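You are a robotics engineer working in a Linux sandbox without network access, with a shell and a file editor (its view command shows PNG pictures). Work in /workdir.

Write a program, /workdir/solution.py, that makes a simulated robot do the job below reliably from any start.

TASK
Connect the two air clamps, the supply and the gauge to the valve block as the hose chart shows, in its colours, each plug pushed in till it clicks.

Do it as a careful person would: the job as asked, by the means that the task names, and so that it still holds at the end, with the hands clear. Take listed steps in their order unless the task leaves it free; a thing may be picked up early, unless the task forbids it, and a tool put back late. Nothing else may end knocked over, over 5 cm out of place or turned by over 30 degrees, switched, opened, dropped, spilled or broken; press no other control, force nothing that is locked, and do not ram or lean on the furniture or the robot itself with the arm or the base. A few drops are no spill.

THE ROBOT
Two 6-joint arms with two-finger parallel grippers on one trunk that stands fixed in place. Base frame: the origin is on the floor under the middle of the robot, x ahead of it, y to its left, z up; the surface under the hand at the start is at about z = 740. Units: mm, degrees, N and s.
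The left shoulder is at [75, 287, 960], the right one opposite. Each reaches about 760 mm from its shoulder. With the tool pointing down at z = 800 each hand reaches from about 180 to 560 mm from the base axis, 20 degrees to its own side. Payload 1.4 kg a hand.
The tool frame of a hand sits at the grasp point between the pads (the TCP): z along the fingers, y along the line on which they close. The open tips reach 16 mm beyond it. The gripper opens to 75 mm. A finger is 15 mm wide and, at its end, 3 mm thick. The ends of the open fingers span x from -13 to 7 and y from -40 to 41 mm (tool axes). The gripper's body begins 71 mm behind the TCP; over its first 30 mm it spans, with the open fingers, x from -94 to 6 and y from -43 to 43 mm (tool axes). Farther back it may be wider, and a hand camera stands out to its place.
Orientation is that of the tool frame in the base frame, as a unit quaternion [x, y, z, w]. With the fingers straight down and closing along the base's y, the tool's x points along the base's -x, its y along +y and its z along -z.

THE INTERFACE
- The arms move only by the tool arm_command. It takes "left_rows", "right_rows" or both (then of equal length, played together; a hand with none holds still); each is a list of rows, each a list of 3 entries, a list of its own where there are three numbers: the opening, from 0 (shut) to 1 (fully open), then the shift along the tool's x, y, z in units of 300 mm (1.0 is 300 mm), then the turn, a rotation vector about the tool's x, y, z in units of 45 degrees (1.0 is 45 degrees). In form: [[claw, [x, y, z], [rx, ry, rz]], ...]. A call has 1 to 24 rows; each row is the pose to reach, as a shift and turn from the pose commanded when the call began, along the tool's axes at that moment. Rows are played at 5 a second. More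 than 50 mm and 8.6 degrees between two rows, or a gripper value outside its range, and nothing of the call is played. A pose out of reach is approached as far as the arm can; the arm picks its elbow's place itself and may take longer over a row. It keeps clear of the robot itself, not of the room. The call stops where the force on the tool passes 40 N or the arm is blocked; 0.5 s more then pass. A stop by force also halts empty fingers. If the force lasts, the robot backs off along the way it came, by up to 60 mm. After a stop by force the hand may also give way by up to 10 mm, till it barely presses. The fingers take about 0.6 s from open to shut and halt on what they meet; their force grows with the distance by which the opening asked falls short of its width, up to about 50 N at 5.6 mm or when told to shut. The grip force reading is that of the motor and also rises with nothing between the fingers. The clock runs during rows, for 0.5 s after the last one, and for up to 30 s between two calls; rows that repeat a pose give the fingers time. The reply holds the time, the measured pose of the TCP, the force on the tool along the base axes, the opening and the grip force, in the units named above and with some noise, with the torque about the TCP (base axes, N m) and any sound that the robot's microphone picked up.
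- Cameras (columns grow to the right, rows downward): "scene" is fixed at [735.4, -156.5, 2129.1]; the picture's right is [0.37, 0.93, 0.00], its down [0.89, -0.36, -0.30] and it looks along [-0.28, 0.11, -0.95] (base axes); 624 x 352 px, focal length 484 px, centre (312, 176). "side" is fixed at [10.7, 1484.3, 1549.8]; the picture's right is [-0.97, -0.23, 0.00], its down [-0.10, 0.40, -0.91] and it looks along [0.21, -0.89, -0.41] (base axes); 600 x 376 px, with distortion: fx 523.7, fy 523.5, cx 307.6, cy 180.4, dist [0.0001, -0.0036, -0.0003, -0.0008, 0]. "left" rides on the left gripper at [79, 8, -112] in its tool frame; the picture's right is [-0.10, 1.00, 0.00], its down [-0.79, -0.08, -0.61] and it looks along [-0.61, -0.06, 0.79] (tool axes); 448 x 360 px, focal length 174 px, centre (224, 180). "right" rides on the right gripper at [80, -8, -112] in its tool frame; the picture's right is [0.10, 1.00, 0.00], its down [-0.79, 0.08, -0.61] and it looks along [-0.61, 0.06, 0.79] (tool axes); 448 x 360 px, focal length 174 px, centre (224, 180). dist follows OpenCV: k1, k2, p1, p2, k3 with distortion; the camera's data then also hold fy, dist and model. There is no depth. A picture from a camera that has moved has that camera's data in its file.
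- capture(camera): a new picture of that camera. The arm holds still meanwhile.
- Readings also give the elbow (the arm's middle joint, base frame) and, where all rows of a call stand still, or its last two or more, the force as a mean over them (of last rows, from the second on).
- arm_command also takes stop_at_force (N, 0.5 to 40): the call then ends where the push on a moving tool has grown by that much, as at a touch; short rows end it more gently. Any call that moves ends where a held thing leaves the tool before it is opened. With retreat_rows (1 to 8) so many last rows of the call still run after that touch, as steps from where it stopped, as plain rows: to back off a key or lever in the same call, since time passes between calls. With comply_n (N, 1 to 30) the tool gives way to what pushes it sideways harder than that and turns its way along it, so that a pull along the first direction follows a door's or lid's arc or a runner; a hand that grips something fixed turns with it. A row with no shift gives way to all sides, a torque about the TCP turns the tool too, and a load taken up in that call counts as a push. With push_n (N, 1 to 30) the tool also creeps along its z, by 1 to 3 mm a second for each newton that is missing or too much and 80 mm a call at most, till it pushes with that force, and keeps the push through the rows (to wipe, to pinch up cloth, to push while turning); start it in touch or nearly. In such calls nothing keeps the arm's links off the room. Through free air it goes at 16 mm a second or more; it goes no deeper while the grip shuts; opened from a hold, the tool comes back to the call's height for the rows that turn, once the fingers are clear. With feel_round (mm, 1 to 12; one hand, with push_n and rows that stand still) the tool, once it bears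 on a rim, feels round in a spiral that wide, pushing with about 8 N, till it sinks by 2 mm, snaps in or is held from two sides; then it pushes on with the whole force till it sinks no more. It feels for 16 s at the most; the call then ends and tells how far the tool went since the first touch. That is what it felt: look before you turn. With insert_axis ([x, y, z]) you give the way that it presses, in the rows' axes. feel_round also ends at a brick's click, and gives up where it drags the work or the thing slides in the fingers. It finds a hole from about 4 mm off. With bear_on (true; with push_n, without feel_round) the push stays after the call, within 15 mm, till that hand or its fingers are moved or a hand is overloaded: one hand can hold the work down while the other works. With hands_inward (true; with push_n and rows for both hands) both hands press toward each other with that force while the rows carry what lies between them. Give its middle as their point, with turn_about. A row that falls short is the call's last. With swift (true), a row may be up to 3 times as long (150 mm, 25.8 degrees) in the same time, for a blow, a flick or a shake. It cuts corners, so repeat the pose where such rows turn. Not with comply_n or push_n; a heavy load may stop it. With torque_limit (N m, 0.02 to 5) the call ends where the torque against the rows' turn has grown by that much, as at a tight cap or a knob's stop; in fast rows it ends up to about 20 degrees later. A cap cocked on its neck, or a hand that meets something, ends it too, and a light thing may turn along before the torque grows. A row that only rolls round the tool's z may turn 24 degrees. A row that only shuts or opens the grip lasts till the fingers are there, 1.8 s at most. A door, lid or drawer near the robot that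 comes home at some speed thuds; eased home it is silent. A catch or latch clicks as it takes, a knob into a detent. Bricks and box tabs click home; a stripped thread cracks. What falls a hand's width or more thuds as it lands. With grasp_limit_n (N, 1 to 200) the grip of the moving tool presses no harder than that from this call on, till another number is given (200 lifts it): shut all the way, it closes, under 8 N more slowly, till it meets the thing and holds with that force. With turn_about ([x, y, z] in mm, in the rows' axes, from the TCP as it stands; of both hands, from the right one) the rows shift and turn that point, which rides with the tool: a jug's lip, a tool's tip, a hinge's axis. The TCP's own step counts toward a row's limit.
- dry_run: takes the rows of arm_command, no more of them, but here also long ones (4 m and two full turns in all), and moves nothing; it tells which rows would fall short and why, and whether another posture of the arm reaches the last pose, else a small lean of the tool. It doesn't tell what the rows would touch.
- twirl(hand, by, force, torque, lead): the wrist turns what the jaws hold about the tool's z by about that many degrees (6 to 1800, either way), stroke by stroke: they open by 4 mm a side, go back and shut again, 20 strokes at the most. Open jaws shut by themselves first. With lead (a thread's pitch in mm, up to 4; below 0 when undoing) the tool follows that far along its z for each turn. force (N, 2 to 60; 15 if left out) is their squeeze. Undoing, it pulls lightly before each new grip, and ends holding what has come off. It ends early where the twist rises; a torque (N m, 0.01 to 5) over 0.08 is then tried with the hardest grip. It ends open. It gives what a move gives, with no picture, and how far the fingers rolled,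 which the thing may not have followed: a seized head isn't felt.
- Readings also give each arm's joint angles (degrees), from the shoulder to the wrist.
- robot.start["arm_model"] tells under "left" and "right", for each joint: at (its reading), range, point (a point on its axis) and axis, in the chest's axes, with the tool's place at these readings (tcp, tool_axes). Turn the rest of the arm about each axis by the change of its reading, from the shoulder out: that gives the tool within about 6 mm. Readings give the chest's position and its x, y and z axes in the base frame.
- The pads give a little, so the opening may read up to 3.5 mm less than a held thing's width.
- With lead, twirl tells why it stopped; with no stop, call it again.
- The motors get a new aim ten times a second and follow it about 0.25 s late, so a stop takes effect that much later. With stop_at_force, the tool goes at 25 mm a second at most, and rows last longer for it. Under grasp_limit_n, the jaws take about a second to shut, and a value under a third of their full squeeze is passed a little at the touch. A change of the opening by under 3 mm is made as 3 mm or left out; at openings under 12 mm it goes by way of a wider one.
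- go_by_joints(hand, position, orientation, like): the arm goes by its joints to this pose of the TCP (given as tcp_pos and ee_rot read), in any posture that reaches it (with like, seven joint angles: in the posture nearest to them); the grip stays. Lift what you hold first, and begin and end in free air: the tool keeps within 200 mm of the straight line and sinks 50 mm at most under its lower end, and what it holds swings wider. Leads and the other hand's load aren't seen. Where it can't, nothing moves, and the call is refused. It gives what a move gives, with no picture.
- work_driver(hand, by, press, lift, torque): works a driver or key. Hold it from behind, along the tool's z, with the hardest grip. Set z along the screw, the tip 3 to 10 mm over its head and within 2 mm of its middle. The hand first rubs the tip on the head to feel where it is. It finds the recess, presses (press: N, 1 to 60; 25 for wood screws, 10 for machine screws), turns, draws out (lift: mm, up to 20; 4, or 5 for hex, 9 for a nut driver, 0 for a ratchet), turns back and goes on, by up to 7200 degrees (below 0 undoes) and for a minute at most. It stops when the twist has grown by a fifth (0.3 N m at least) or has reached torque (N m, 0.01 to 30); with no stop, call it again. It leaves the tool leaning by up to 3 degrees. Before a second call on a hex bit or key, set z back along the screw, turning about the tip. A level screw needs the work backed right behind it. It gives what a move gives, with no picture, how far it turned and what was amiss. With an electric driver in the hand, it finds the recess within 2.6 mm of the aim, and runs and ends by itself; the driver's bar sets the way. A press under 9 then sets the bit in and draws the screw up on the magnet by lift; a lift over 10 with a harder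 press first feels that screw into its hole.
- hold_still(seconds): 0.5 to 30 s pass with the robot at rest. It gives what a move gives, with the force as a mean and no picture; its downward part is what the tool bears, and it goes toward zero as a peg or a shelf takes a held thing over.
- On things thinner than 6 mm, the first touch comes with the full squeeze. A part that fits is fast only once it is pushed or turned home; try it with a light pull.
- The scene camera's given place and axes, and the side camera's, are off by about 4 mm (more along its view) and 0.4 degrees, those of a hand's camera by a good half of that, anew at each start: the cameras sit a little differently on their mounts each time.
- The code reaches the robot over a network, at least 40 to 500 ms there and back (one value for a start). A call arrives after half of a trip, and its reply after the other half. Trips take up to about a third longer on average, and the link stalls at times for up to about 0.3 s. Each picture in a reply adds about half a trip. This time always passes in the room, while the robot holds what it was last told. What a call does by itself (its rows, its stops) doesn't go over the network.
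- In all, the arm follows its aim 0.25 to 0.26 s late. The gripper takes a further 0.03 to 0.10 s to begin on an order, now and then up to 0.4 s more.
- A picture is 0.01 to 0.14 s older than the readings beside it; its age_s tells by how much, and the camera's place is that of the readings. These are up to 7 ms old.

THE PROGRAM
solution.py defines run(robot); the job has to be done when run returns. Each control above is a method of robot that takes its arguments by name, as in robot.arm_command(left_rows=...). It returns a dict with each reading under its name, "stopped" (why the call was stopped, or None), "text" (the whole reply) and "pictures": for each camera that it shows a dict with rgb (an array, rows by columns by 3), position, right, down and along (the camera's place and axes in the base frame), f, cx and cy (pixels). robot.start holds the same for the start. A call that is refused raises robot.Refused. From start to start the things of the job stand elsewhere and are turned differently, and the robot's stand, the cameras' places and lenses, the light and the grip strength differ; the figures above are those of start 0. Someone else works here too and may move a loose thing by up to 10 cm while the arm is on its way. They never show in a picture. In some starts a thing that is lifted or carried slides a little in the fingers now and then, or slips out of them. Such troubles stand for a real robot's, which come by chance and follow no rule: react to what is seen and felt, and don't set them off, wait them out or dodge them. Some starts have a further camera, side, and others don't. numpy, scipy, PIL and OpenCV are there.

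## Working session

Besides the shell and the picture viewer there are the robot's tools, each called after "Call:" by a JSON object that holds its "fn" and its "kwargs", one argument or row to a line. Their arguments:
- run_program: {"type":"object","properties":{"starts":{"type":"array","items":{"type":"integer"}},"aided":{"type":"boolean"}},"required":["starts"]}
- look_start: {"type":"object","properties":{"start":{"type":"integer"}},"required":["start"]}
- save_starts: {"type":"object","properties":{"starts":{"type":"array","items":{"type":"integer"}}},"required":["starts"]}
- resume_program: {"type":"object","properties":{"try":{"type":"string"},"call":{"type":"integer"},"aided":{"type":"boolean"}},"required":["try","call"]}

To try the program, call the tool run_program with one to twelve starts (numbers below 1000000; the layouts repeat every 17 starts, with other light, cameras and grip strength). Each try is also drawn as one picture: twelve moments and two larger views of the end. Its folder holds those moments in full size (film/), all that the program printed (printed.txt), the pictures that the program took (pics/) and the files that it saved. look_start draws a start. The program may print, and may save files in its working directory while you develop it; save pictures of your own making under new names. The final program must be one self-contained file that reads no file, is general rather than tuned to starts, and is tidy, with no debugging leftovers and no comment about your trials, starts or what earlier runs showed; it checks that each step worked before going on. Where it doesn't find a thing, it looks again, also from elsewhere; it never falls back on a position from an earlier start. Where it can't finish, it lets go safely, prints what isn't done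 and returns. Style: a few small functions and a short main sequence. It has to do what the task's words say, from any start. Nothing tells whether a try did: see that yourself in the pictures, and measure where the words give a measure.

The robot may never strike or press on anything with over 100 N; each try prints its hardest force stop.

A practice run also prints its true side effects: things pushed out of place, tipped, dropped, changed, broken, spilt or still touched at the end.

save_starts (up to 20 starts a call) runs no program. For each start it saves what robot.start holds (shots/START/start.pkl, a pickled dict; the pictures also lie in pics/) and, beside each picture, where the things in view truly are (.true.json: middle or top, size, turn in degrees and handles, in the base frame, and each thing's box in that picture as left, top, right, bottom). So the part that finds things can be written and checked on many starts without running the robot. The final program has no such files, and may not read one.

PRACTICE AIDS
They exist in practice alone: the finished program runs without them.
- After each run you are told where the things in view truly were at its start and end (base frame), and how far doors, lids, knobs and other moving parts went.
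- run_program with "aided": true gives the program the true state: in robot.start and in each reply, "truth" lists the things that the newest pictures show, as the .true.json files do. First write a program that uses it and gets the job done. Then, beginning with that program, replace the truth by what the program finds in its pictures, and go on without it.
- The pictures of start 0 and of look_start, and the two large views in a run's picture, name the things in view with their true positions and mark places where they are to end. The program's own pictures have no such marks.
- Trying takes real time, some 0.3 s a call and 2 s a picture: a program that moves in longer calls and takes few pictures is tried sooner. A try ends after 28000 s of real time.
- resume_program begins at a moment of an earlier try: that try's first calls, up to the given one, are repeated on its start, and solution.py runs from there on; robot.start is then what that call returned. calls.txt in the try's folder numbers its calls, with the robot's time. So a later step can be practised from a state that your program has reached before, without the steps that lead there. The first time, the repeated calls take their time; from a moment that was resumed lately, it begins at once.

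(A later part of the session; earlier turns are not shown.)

View /workdir/runs/060_start85/film.png

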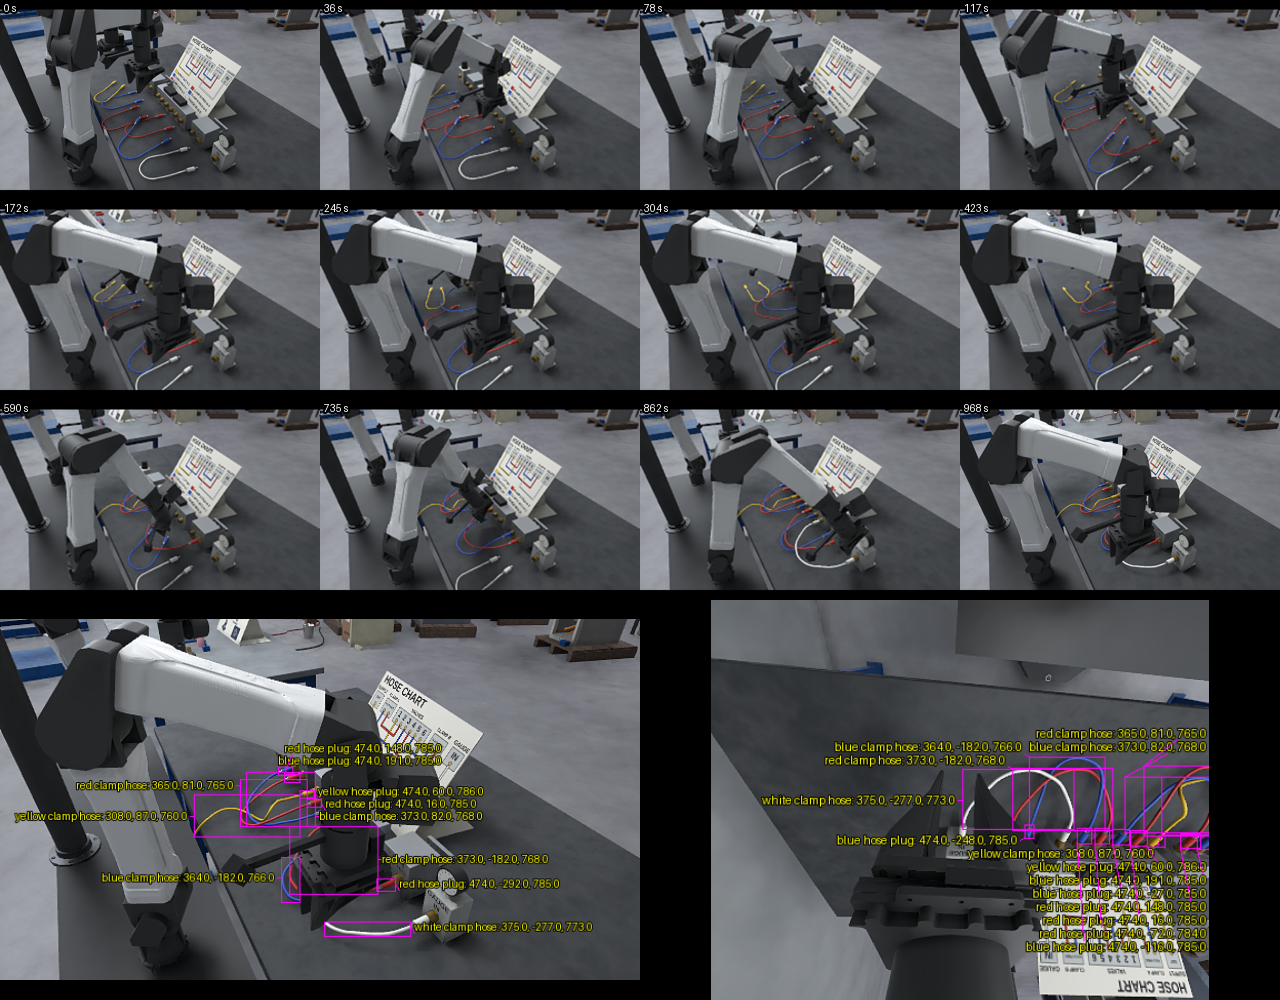

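```bash
cd /workdir; cat solution.py | sed -n 1,620p
```

```text
"""Connects both air clamps, the supply and the gauge to the valve block, as the hose chart shows.

The hand cameras find the row of ports, the plugs and the hoses. Plug by plug, an arm surveys its side, clears the way,
takes the plug, lines it up by sight, feels for the bore and pushes till it clicks. The next survey checks the result.
Places are in mm in the row's frame: the origin lies under the middle of the ports' mouths and x points into them.
"""
import functools
import itertools
import re
from dataclasses import dataclass, replace

import cv2
import numpy as np
from scipy import ndimage as ndi
from scipy.optimize import least_squares
from scipy.spatial.transform import Rotation as Rot

# The ports from left to right, and the hose chart: a colour and two ports for each hose.
TABLE_Z, PORT_Z = 740.0, 785.3
PORT_Y = np.array([346, 242, 198, 110, 66, 22, -22, -66, -110, -198, -242, -346.0])
PORTS = np.array([[0, y, PORT_Z] for y in PORT_Y])
PORT_NAMES = ["SUPPLY OUT", "A HOLD", "A FREE", *(f"valve {k}" for k in range(1, 7)), "B HOLD", "B FREE", "GAUGE IN"]
CHART = [("red", 2, 4), ("blue", 1, 5), ("yellow", 0, 3), ("red", 6, 10), ("blue", 7, 9), ("white", 8, 11)]
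COLOUR = {port: colour for colour, *ports in CHART for port in ports}
OTHER_END = {port: sum(ports) - port for _, *ports in CHART for port in ports}
SPAN = np.array([PORT_Y[OTHER_END[port]] - y for port, y in enumerate(PORT_Y)])

# The order of the ports. One red end goes first, which parts the red hoses; a wide loop goes before the one within it.
STAGES = [{10}, {1, 5}, {2, 4}, {0, 3}, {6}, {7, 9}, {8, 11}]
STAGE = {port: k for k, ports in enumerate(STAGES) for port in ports}
ROUNDS, STEPS = 3, 16

# A plug's lengths from the middle of its sleeve, its radii, and the hose.
NOSE, SLEEVE, FERRULE, SLEEVE_R, FERRULE_R = 28.0, 14.0, 24.0, 7.5, 4.75
HOSE_R, HOSE_LENGTH = 3.0, 375.0
REST_Z = TABLE_Z + SLEEVE_R

# The hand: its forward lean, the wrist's limit, the fingers' gaps, and the way from a held sleeve to the TCP.
TILT, WRIST_BEND = 30.0, 79.0
OPEN_GAP, LIGHT_GAP, SHUT_GAP = 26.0, 14.0, 2.0
GRIP = np.array([-14, 0, 10.0])

AHEAD, LEFT, UP = np.eye(3)
norm = np.linalg.norm


def turn(vector):
    return Rot.from_rotvec(vector, degrees=True).as_matrix()


def turn_of(matrix):
    return Rot.from_matrix(matrix).as_rotvec(degrees=True)


def grid(*axes):
    return np.stack(np.meshgrid(*axes, indexing="ij"), -1).reshape(-1, len(axes))


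def tool_axes(yaw, tilt):
    """Fingers down, leaning forward by tilt, heading yaw."""
    return turn([0, 0, yaw]) @ turn([0, 180 - tilt, 0])


# Seeing the ports and moving the arms

class View:
    """A colour-balanced picture and the pose of its camera."""

    def __init__(self, picture):
        rgb = picture["rgb"].astype(np.float32)
        total = rgb.sum(2) + 1
        grey = (np.ptp(rgb, axis=2) < 0.12 * total) & (total > 90) & (total < 600)
        self.rgb = rgb / (3 * np.median(rgb[grey] / total[grey, None], axis=0))
        self.place = np.array(picture["position"], float)
        self.axes = np.array([picture["right"], picture["down"], picture["along"]], float).T
        self.f = picture["f"]
        self.centre = np.array([picture["cx"], picture["cy"]]) - 0.5

    def project(self, points):
        local = (np.asarray(points) - self.place) @ self.axes
        return local[..., :2] / np.maximum(local[..., 2:], 1) * self.f + self.centre

    def at_height(self, pixels, z):
        flat = (np.asarray(pixels, float) - self.centre) / self.f
        rays = flat @ self.axes[:, :2].T + self.axes[:, 2]
        return self.place + rays * (z - self.place[2]) / np.minimum(rays[..., 2:], -0.01)


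def find_bores(view):
    """Pixel centres of dark spots that are ringed by brass."""
    r, g, b = cv2.GaussianBlur(view.rgb, (0, 0), 0.6).transpose(2, 0, 1)
    brass = np.clip(np.minimum(r - b, 3 * (g - b)) * (r > 0.98 * g) / (r + 15), 0, 0.55)

    def around(image, radius):
        image = cv2.GaussianBlur(image, (0, 0), radius / 6)
        shifts = [np.float32([[1, 0, radius * np.cos(a)], [0, 1, radius * np.sin(a)]])
                  for a in np.arange(12) * np.pi / 6]
        return np.sort([cv2.warpAffine(image, s, image.shape[::-1]) for s in shifts], axis=0)

    radii = (3, 3.8, 4.8, 6, 7.5, 9.5)
    scores = np.array([around(brass, k)[1] * np.clip(
        1 - cv2.GaussianBlur(r, (0, 0), k / 5) / (around(r, k)[2] + 1), 0, 1) for k in radii])
    best, bores = scores.max(0), []
    for v, u in zip(*np.nonzero((best == ndi.maximum_filter(best, 9)) & (best > 0.07))):
        radius = radii[scores[:, v, u].argmax()]
        k = int(1.2 * radius) + 1
        if min(u, v) < k or u + k >= r.shape[1] or v + k >= r.shape[0]:
            continue
        vs, us = np.mgrid[v - k:v + k + 1, u - k:u + k + 1]
        patch, centre = view.rgb[vs, us, 0], np.array([u, v], float)
        for _ in range(4):
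            d = np.hypot(us - centre[0], vs - centre[1]) / radius
            ring, dark = np.median(patch[abs(d - 1) < 0.2]), patch[d < 0.5].min()
            weight = np.clip(0.8 * ring + 0.2 * dark - patch, 0, 0.6 * abs(ring - dark))
            weight = weight * np.clip((0.8 - d) * radius + 0.5, 0, 1) + 1e-6
            centre = np.array([(weight * us).sum(), (weight * vs).sum()]) / weight.sum()
        bores.append(centre)
    return np.array(bores).reshape(-1, 2)


def match_row(bores):
    """Pairs (port, pixel) if the bores show the row's spacing unmistakably."""
    bores = bores[np.argsort(-bores[:, 0])]
    found = set()
    for picks in itertools.combinations(range(len(bores)), 3):
        if min(np.diff(picks)) < 2 or picks[2] - picks[0] < len(bores) - 4:
            continue
        (u0, v0), _, (u2, v2) = bores[list(picks)]
        us = bores[list(picks), 0]
        for ports in itertools.combinations(range(len(PORT_Y)), 3):
            y = PORT_Y[list(ports)]
            a, b, c = np.linalg.lstsq(np.c_[y, np.ones(3), -us * y], us, rcond=None)[0]
            u = (a * PORT_Y + b) / (c * PORT_Y + 1)
            gaps = norm(np.c_[u, v0 + (u - u0) * (v2 - v0) / (u2 - u0)][:, None] - bores, axis=2)
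            if abs(c) < 1.5e-3:
                found.add(tuple((k, gaps[k].argmin()) for k in np.nonzero(gaps.min(1) < 1.2)[0]))
    ranked = sorted(found, key=len, reverse=True)
    if not ranked or len(ranked[0]) < 7:
        return []
    if any(len(k) >= len(ranked[0]) and not set(k) & set(ranked[0]) for k in ranked):
        return []
    return [(port, bores[i]) for port, i in ranked[0]]


class Row:
    """Kalman estimate of the row of ports (x, y, yaw) and of the errors in both arms' readings.

    An arm's errors are six joint offsets, a shift of the tool, and a slack that changes as it moves.
    """

    ARM_SIGMA = np.array([0.7, 1.2, 1.5, 3, 1.2, 2.5, 5, 4, 5, 1.3, 1.3, 1.3, 0.3, 0.6, 0.3])

    def __init__(self):
        self.state = np.r_[500.0, np.zeros(32)]
        self.cov = np.diag(np.r_[200, 200, 6, self.ARM_SIGMA, self.ARM_SIGMA] ** 2)
        self.filled = set()

    def forget_slack(self, own, travel):
        keep, slack = np.exp(-travel / 150), np.arange(own.stop - 6, own.stop)
        self.state[slack] *= keep
        self.cov[slack] *= keep
        self.cov[:, slack] *= keep
        self.cov[slack, slack] += (1 - keep ** 2) * self.ARM_SIGMA[-6:] ** 2

    def update(self, predict, pairs):
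        """Takes in the pairs (port, pixel) that agree with predict(state) and returns their ports."""
        whiten = np.linalg.inv(np.linalg.cholesky(self.cov))
        while pairs:
            ports, pixels = [k for k, _ in pairs], np.array([pixel for _, pixel in pairs])
            fit = least_squares(lambda x: np.r_[whiten @ (x - self.state), (predict(x)[ports] - pixels).ravel() / 0.25],
                                self.state, method="lm")
            miss = norm(fit.fun[len(fit.x):].reshape(-1, 2), axis=1)
            if miss.max() < 2.5 and norm(fit.fun[:len(fit.x)]) < 6:
                self.state, self.cov = fit.x, np.linalg.inv(fit.jac.T @ fit.jac)
                return ports
            del pairs[miss.argmax()]
        return []


class Arm:
    """One soft-jointed arm. Its poses are true ones in the row's frame, unless they are called read."""

    STIFFNESS = np.array([80, 80, 80, 10, 10, 10.0])
    FRICTION, BACKLASH = np.array([0.4, 1.3, 1.0]), 0.35
    WIDE, NARROW = np.array([[0.72, 1.8, 1.45, 1.35, 1.3, 1.0], [0.2, 0.85, 0.6, 0.6, 0.5, 0.4]])

    def __init__(self, robot, side, row):
        self.robot, self.side, self.row, self.reply = robot, side, row, robot.start
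        self.sign, self.own = (1, slice(3, 18)) if side == "left" else (-1, slice(18, 33))
        model = robot.start["arm_model"][side]
        self.used = np.any(model["axis"], axis=1)
        self.joints = [np.array(model[key])[self.used] for key in ("axis", "point", "at")]
        self.tool = np.array(model["tcp"]), np.array(model["tool_axes"]).T
        self.gap, self.oriented, self.clicked, self.sides = OPEN_GAP, False, False, np.zeros(3)
        self.take(robot.start)
        self.aim = self.looked = self.reading

    def take(self, reply):
        self.reply, self.angles = reply, np.array(reply[f"{self.side}_joint angles"])[self.used]
        self.reading = np.array(reply[f"{self.side}_tcp_pos"]), Rot.from_quat(reply[f"{self.side}_ee_rot"]).as_matrix()
        self.width = reply[f"{self.side}_finger_gap"]
        self.jacobian = self.chain(self.angles)[2]

    def chain(self, angles):
        """Read tool place, tool axes and Jacobian (per degree) at these joint angles."""
        R, t, lines = np.eye(3), np.zeros(3), []
        for axis, point, at, angle in zip(*self.joints, angles):
            axis, point = R @ axis, R @ point + t
            step = turn(axis * (angle - at))
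            R, t = step @ R, step @ (t - point) + point
            lines.append((axis, point))
        tcp = R @ self.tool[0] + t
        jacobian = np.array([np.r_[np.radians(np.cross(axis, tcp - point)), axis] for axis, point in lines]).T
        return tcp + self.reply["chest position"], R @ self.tool[1], jacobian

    def correction(self, state):
        """The shift and the turn that take the read pose of the tool to the true one."""
        (p, R), own, back = self.reading, state[self.own], turn(-state[2] * UP)
        error = self.jacobian @ own[:6] + np.r_[R @ own[6:9], 0, 0, 0] + own[9:]
        return back @ (p + error[:3] - np.r_[state[:2], 0]), back @ turn(error[3:]), back

    def pose(self):
        p, twist, _ = self.correction(self.row.state)
        return p, twist @ self.reading[1]

    def as_read(self, p, R):
        here, twist, back = self.correction(self.row.state)
        return self.reading[0] + (p - here) @ back, twist.T @ R

    def rows(self, poses):
        p, R = self.aim
        rows = [[self.gap / 75, list(R.T @ (q - p) / 300), list(turn_of(R.T @ S) / 45)] for q, S in poses]
        return {f"{self.side}_rows": rows}

    def reaches(self, *poses):
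        reply = self.robot.dry_run(**self.rows([self.as_read(*pose) for pose in poses]))
        return not re.search(r"row \d+:", reply["text"])

    def look(self):
        """Takes a picture, refines the estimate by the bores in it and corrects its pose."""
        return self.register(self.robot.capture(camera=self.side)["pictures"][self.side])

    def register(self, picture):
        view, row, (tcp, R) = View(picture), self.row, self.reading
        place, axes = view.place, view.axes
        row.forget_slack(self.own, 20 + norm(tcp - self.looked[0]) + 3 * norm(turn_of(R @ self.looked[1].T)))
        self.looked = tcp, R

        def predict(state):
            p, twist, _ = self.correction(state)
            view.place, view.axes = p + twist @ (place - tcp), twist @ axes
            return view.project(PORTS)

        bores, pairs = find_bores(view), []
        if not self.oriented:
            pairs = match_row(bores)
        elif len(bores):
            gaps = norm(predict(row.state)[:, None] - bores, axis=2)
            depth = (PORTS - view.place) @ view.axes[:, 2]
            pairs = [(k, bores[gaps[k].argmin()]) for k in range(len(gaps))
                     if depth[k] > 50 and gaps[k].min() * depth[k] / view.f < (4 if k in row.filled else 14)]
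        view.ports = row.update(predict, pairs)
        self.oriented |= len(view.ports) > 5
        predict(row.state)
        view.tool, view.gap = self.pose(), self.width
        return view

    def play(self, poses, stride=42):
        """Plays read poses in as many rows and calls as it takes. Tells whether it got through."""
        steps, (p0, R0) = [], self.aim
        for p, R in poses:
            twist = turn_of(R @ R0.T)
            n = int(1 + max(norm(p - p0) / stride, norm(twist) / 8.4))
            steps += [(p0 + (p - p0) * k / n, turn(twist * k / n) @ R0) for k in range(1, n + 1)]
            p0, R0 = p, R
        for part in np.array_split(np.arange(len(steps)), (len(steps) + 23) // 24):
            self.take(self.robot.arm_command(**self.rows(steps[part[0]:part[-1] + 1])))
            halted = self.reply["stopped"] or "out of reach" in self.reply["text"]
            self.aim = self.reading if halted else steps[part[-1]]
            self.clicked |= bool(re.search(r"heard:.*(snap|click)", self.reply["text"]))
            if halted:
                return False
        return True

    def move(self, *poses, stride=42):
        """Goes through the poses and comes to rest."""
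        return self.play([self.as_read(*pose) for pose in poses + poses[-1:]], stride)

    def bent(self, pose, offset):
        """A read pose near the present one, with the joints turned on by these offsets."""
        (p, R), (tcp, axes, _), (q, S, _) = pose, self.chain(self.angles), self.chain(self.angles + offset)
        return p + q - tcp, S @ axes.T @ R

    def strain(self, places, R, offsets, forces=0.0):
        """Plays one row for each place. On top, the joints are told these offsets and, for the held plug to push
        ahead with these forces, as much more as they bend under them."""
        J, ahead = self.jacobian, turn(self.row.state[2] * UP)[:, 0]
        give = np.degrees(np.degrees(J[:3].T @ ahead) + J[3:].T @ np.cross(-GRIP, ahead)) / self.STIFFNESS / 1000
        offsets = offsets + np.multiply.outer(forces, give)
        return self.play([self.bent(self.as_read(place, R), offset) for place, offset in zip(places, offsets)], 49)

    def creep(self, tip, goal):
        """Brings a point of the tool to a near goal by the three big joints, allowing for friction and backlash."""
        (p, R), J = self.pose(), self.jacobian[:, :3]
        levers = J[:3] + np.radians(np.cross(J[3:].T, self.reading[1] @ tip)).T
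        steps = np.linalg.solve(levers, turn(self.row.state[2] * UP) @ (goal - p - R @ tip))
        sides = np.where(abs(steps) > [0.12, 0.3, 0.3], np.sign(steps), self.sides)
        idle = self.BACKLASH * (sides - self.sides) * [0.5, 0, 0]
        ramp = np.outer([0.25, 0.5, 0.75, 1, 1], steps * (steps * sides > 0))
< truncated lines 310-332 >
... norm(self.aim[0] - self.reading[0]) < 22:
            self.aim = self.reading

    def grip(self, gap):
        self.gap = gap
        self.play([self.aim] * 2)


# Seeing the plugs and the hoses

@dataclass(eq=False)
class Plug:
    """A plug's colour, the middle of its sleeve, and its axes (x towards the nose)."""

    colour: str
    centre: np.ndarray
    axes: np.ndarray
    score: float = 1.0
    port: int = None
    mate: "Plug" = None

    def at(self, along, aside=0.0, up=0.0):
        return self.centre + np.stack(np.broadcast_arrays(along, aside, up), -1) @ self.axes.T

    @property
    def yaw(self):
        return np.degrees(np.arctan2(self.axes[1, 0], self.axes[0, 0]))

    @property
    def dip(self):
        return -np.degrees(np.arcsin(self.axes[2, 0]))

    @property
    def lowest(self):
        """How high its lowest point is over the table."""
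        return self.at([NOSE - 1, SLEEVE, -SLEEVE], 0, [-4, -SLEEVE_R, -SLEEVE_R])[:, 2].min() - TABLE_Z

    @property
    def raised(self):
        return self.lowest > 15


def sample(image, pixels):
    return ndi.map_coordinates(image, np.moveaxis(pixels[..., ::-1], -1, 0), order=1)


@functools.lru_cache(16)
def tint(view, colour):
    """How strongly each pixel shows a hose colour."""
    rgb = cv2.GaussianBlur(view.rgb, (0, 0), 0.5)
    r, g, b = rgb.transpose(2, 0, 1)
    if colour == "white":
        size = int(28 * view.f / max(view.place[2] - TABLE_Z, 120))
        return ndi.white_tophat(rgb.min(2), size)
    return {"red": r - g - abs(g - b), "blue": b - (r + g) / 2, "yellow": np.minimum(r, g) - b}[colour]


@functools.lru_cache(16)
def cover(view, colour):
    """The share of each pixel that a hose or sleeve of this colour covers."""
    image = tint(view, colour)
    floor = 0.55 * np.median(view.rgb[:150]) * (2 if colour in ("white", "yellow") else 1)
    return np.clip(image / np.maximum(0.8 * ndi.maximum_filter(image, 7), floor), 0, 1)


def in_sight(view, points):
    """Which points are in the picture and not behind the fingers."""
    (tcp, R), pixels = view.tool, view.project(points)
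    eye, ends = (view.place - tcp) @ R, (points - tcp) @ R
    _, y, z = np.moveaxis(eye + (ends - eye) * (eye[0] / np.maximum(eye[0] - ends[..., :1], 1)), -1, 0)
    aside = abs(y) - view.gap / 2
    covered = (z < -45) | (z < 18) & (aside > -2) & (aside < 4 + 0.5 * (16 - z))
    return ~covered & (abs(pixels - view.centre) < view.centre - 1).all(-1)


def find_plugs(view, colour, spots, dip=0.0):
    """Plugs that dip so at any of the spots: a thick sleeve, then a steel ferrule, then the hose."""
    image, steel = cover(view, colour), colour != "white"
    disc = grid([-3, 3], [-3, 3], [2])
    spots = spots[sample(image, view.project(spots[:, None] + disc)).min(1) > 0.55]
    headings = turn(np.outer(np.arange(-105, 106, 7.5), UP)) @ turn(dip * LEFT)
    along = headings[:, :, 0]
    aside = np.cross(along, (view.place - spots)[:, None])
    aside /= norm(aside, axis=2, keepdims=True)
    frames = np.stack([along + 0 * aside, aside, np.cross(aside, along)], 2)

    def seen(*axes):
        return sample(image, view.project(spots[:, None, None] + grid(*axes) @ frames)).mean(2)

    scores = (seen([-11, -6, 0, 6, 11], [-5, 0, 5], [6]) ** 2 * np.minimum(1, 0.2 + seen([-30, -36, -42], [0], [3]))
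              * (1 - 0.6 * seen([-9, 0, 9], [-11, 11], [0])) * (1 - 0.6 * seen([-22, -28], [-7.5, 7.5], [0]))
              * (1 - 0.7 * seen([24, 34], [-6, 6], [2])) * (1 - 0.5 * seen([38], [0], [2]))
              * (1 - steel * seen([-21, -18], [-2, 2], [4.5])))
    plugs = []
    for k in np.argsort(-scores.max(1)):
        if scores[k].max() > 0.22 and all(norm(spots[k] - plug.centre) > 13 for plug in plugs):
            plugs.append(Plug(colour, spots[k], headings[scores[k].argmax()], scores[k].max()))
    return plugs


def outline(eye, collar):
    """Points, tangents and inner points of the coloured outline, in the plug's own axes."""
    x = np.array([1.0, 0, 0])
    angles = np.arange(28) * np.pi / 14
    ring = np.c_[0 * angles, np.cos(angles), np.sin(angles)]
    parts = []
    for end in (-1, 1):
        points = end * SLEEVE * x + SLEEVE_R * ring
        facing = ((eye - points) * ring).sum(1) > 0
        keep = facing != (end * eye[0] > SLEEVE)
        parts.append((points[keep], np.cross(x, ring)[keep], 0 * points[keep]))
    middle, reach = np.arctan2(eye[2], eye[1]), np.hypot(eye[1], eye[2])
    for radius, places in ((SLEEVE_R, np.linspace(-12, 12, 9)), (HOSE_R, np.linspace(-40, -31, 4))):
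        for sign in (-1, 1):
            angle = middle + sign * np.arccos(min(1, radius / reach))
            inner = np.outer(places, x)
            parts.append((inner + radius * np.array([0, np.cos(angle), np.sin(angle)]), 0 * inner + x, inner))
    points, tangents, inner = map(np.concatenate, zip(*parts))
    rays = points[:, None] + np.linspace(0.01, 0.4, 40)[:, None] * (eye - points)[:, None]
    along, off = rays[..., 0], norm(rays[..., 1:], axis=2)
    hidden = ((along < -SLEEVE) & (along > -FERRULE - 10) & (off < FERRULE_R + 0.5)).any(1) & (points[:, 0] > -FERRULE)
    parts = [(points[~hidden], tangents[~hidden], inner[~hidden])]
    if collar and eye[0] < -3 * FERRULE:
        near = ring[ring @ eye > 0.6 * reach]
        parts.append((FERRULE_R * near - SLEEVE * x, np.cross(x, near), SLEEVE_R * near - SLEEVE * x))
    return tuple(map(np.concatenate, zip(*parts)))


def find_edges(view, plug, slip, span):
    """The plug's outline points and, up to span pixels from where they show, the edges, their normals and weights."""
    points, tangents, inner = outline((view.place - plug.centre) @ plug.axes, plug.colour != "white")
    pixels, ahead, inside = (view.project(plug.at(*q.T)) + slip for q in (points, points + tangents, inner))
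    normals = (ahead - pixels)[:, ::-1] * [1, -1]
    normals *= (np.sign(((inside - pixels) * normals).sum(1)) / (norm(normals, axis=1) + 1e-9))[:, None]
    image, offsets = tint(view, plug.colour), np.arange(-span, span + 0.05, 0.1)
    line = pixels[:, None] + offsets[:, None] * normals[:, None]
    rise = sample(image, line + 0.7 * normals[:, None]) - sample(image, line - 0.7 * normals[:, None])
    best, strength = (rise * np.exp(-0.4 * (offsets / span) ** 2)).argmax(1), rise.max(1)
    weight = np.clip(strength / (0.5 * max(np.percentile(strength, 70), 0.04 * np.ptp(image)) + 3), 0, 1)
    return points, line[np.arange(len(line)), best], normals, weight


def fit_plug(views, guess, sigma, spans=(5, 3, 2, 1.5), start=0.0, grounded=False):
    """Refines a plug on its outline (sigma: along, aside, up, dip, yaw); the score is the share of it seen.

    Blur may swell the outline, and views after the first may be off by a few pixels.
    A grounded plug is taken to touch the table, within sigma.
    """
    state = np.r_[start, np.zeros(3 + 2 * len(views))]

    def posed(state):
        plug = Plug(guess.colour, guess.at(*state[:3]), guess.axes @ turn([0, *state[3:5]]))
        return plug, np.r_[0, 0, state[6:]].reshape(-1, 2)

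    def misses(state):
        plug, slips = posed(state)
        return np.concatenate([((view.project(plug.centre + points @ plug.axes.T) + slip - edges) * normals).sum(1)
                               for view, slip, (points, edges, normals, _) in zip(views, slips, found)]) + state[5]

    def residual(state):
        miss, prior = misses(state) / (0.25 * span), state[:6] / np.r_[sigma, 0.3]
        if grounded:
            prior[2] = posed(state)[0].lowest / sigma[2]
        return np.r_[prior, state[6:] / 1.2, weights * np.sign(miss) * np.sqrt(np.log1p(miss ** 2))]

    for span in spans:
        plug, slips = posed(state)
        found = [find_edges(view, plug, slip, span) for view, slip in zip(views, slips)]
        weights = np.concatenate([weight for *_, weight in found])
        state = least_squares(residual, state, method="lm", xtol=1e-3, ftol=1e-3).x
    plug = posed(state)[0]
    plug.score = np.mean((abs(misses(state)) < 0.7) & (weights > 0.5))
    return plug


def find_again(view, plug):
    """The plug's pose as a close view corrects it, or None if it no longer lies there."""
    spots = plug.at(*grid(np.arange(-15, 16, 1.5), np.arange(-7.5, 8, 1.5)).T)
    seen = find_plugs(view, plug.colour, spots, plug.dip)
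    near = [other for other in seen if other.axes[:, 0] @ plug.axes[:, 0] > 0.9]
    sigma, spans = np.array([3, 3, 4 if plug.raised else 1.2, 4, 5]), (5, 3, 2, 1.5, 1.5)
    fits = [fit_plug([view], guess, sigma, spans, grounded=not plug.raised) for guess in near[:1] + [plug]]
    found = max(fits, key=lambda fit: fit.score)
    if found.score < 0.5 and not near:
        return None
    return replace(plug, centre=found.at(0.5 * (plug.centre - found.centre) @ found.axes[:, 0]), axes=found.axes)


def find_hose(views, plug, along, reach):
    """The plug as if it lay in line with the piece of its hose that is so far along its axis, or None if none shows."""
    asides, twists, rises = grid(np.arange(-reach, reach + 1), np.linspace(-2, 2, 17) * reach, np.arange(0, 28, 4)).T
    axes, pinches = turn(np.outer(plug.yaw + twists, UP)), plug.at(along - 8, asides)
    pieces = pinches[:, None] + np.linspace(-20, 20, 9)[:, None] * axes[:, None, :, 0]
    pieces[..., 2] = max(plug.centre[2] + along / 8, TABLE_Z + HOSE_R) + rises[:, None]
    shown = np.mean([np.where(in_sight(view, pieces), sample(cover(view, plug.colour), view.project(pieces)), 0.3)
                     for view in views], axis=(0, 2))
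    k = np.argmax(shown - 0.1 * (asides / reach) ** 2 - 0.03 * (twists / reach) ** 2 - rises / 300)
    centre = np.r_[(pinches[k] + (8 - along) * axes[k, :, 0])[:2], plug.centre[2]]
    return replace(plug, centre=centre, axes=axes[k], score=shown[k]) if shown[k] > 0.33 else None


def trace_half(view, image, plug, steps=31, beam=300):
    """The likeliest ways from a plug to the middle of its hose, best first: paths, last headings and costs."""
    starts, bends = grid(np.arange(-4, 4.1, 1), np.arange(-12, 12.1, 4)), np.arange(-20, 20.1, 4)
    paths, yaws = plug.at(-FERRULE, starts[:, :1]), plug.yaw + 180 + starts[:, 1]
    costs, last = ((starts / [4, 12]) ** 2).sum(1), np.zeros(len(starts))
    stride, rise = HOSE_LENGTH / 2 / steps, paths[0, 0, 2] - TABLE_Z - HOSE_R
    for k in range(1, steps + 1):
        old, new = np.divmod(np.arange(len(paths) * len(bends)), len(bends))
        costs = costs[old] + (bends[new] / 30) ** 2 + ((bends[new] - last[old]) / 16) ** 2
        yaws, last = yaws[old] + bends[new], bends[new]
        points = paths[old, -1] + stride * np.c_[np.cos(np.radians(yaws)), np.sin(np.radians(yaws)), 0 * yaws]
        points[:, 2] = TABLE_Z + HOSE_R + rise * np.exp(-(k * stride / 165) ** 2)
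        costs += np.where(in_sight(view, points), 1 - sample(image, view.project(points)), 0.25)
        order = np.argsort(costs)
        cells = np.round(np.c_[points[order, :2] / 2, yaws[order] / 8]) @ [1e6, 1e3, 1]
        keep = order[np.sort(np.unique(cells, return_index=True)[1])[:beam]]
        paths = np.concatenate([paths[old[keep]], points[keep, None]], 1)
        yaws, last, costs = yaws[keep], last[keep], costs[keep]
    return paths, np.radians(yaws), costs


def link_costs(view, plugs):
    """For each two plugs of one colour, how badly a hose of the known length between them fits the picture."""
    image, halves, links = cover(view, plugs[0].colour), [], np.zeros((len(plugs), len(plugs)))
    for plug in plugs:
        paths, yaws, costs = trace_half(view, image, plug)
        halves.append((view.at_height(view.project(paths[:, -1]), TABLE_Z + HOSE_R) @ [1, 1j, 0], yaws, costs))
    for i, j in itertools.combinations(range(len(plugs)), 2):
        (p, a, cost_p), (q, b, cost_q) = halves[i], halves[j]
        gap = (q - p[:, None]) * np.exp(-1j * a)[:, None]
        misfit = (gap.real / 7) ** 2 + (gap.imag / 4) ** 2 + (1 + np.cos(b - a[:, None])) / 0.04
        links[i, j] = links[j, i] = min(40, (cost_p[:, None] + cost_q + misfit).min())
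    return links


# Choosing what to do next

def seated(port):
    return Plug(COLOUR[port], PORTS[port] - SLEEVE * AHEAD, np.eye(3), port=port)


def in_bore(views, port):
    """The plug that the views show in this port's bore, or None."""
    guess = replace(seated(port), centre=seated(port).at(-4))
    near = [view for view in views if in_sight(view, guess.at([-25, 0, 12], 0, 4)).all()]
    shown = [sample(cover(view, guess.colour), view.project(guess.at([-6, 0, 6], 0, 4))).mean() for view in near]
    if min(shown, default=0) < 0.6:
        return None
    plug = fit_plug(sorted(near, key=lambda view: norm(view.place - guess.centre)), guess, np.array([5, 2, 2, 3, 3]))
    return replace(plug, port=port, mate=seated(OTHER_END[port])) if plug.score > 0.8 else None


def behind(view, plug, others):
    """Whether one of the others shows in the view where this plug does."""
    return any(norm(view.at_height(view.project(other.centre), plug.centre[2]) - plug.centre) < 14 for other in others)


def sightings(views, view, colour, fitted):
    """What may be a loose plug in one view, checked in the others: flat, propped up by its hose, or on top of hoses."""
    for z, dip in [(REST_Z, 0), (REST_Z + 6, 24), (PORT_Z - 2, 0)]:
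        spots = grid(np.arange(-330, 30, 2.5), np.arange(-650, 650, 2.5), [z])
        for guess in find_plugs(view, colour, spots[in_sight(view, spots)], dip):
            if behind(view, guess, fitted):
                continue
            body = guess.at([-25, 0, 14], 0, 4)
            others = [other for other in views if other is not view and in_sight(other, body).all()]
            if guess.raised:
                plug = fit_plug([view, *others], guess, np.array([10, 10, 10, 10, 8]), (6, 4, 3, 2, 1.5))
                sound = plug.raised and plug.score > 0.7 and plug.centre[0] < -25 and others and guess.score > 0.4
            else:
                plug = fit_plug([view, *others], guess, np.array([4, 4, 1.5, 10, 8]), (4, 3, 2, 1.5), grounded=True)
                sound = plug.score > 0.55 and plug.dip > -10 and plug.at(-60)[0] < 10
            if sound:
                plug.score *= guess.score ** 0.5
                yield view, plug


def loose_plugs(views, colour, filled):
    """The plugs of one colour that are not fitted, the surest first."""
    fitted, plugs = [seated(port) for port in filled if COLOUR[port] == colour], []
    seen = [sighting for view in views for sighting in sightings(views, view, colour, fitted)]
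    doubts = [norm(view.place - np.r_[plug.centre[:2], TABLE_Z]) / plug.score ** 4 for view, plug in seen]
    for view, plug in (seen[k] for k in np.argsort(doubts)):
        bodies = np.reshape([other.at(np.arange(-28, 15, 4)) for other in plugs + fitted], (-1, 3))
        if not behind(view, plug, plugs) and all(norm(bodies - plug.centre, axis=1) > 12):
            plugs.append(plug)
    return sorted(plugs, key=lambda plug: -plug.score)
```

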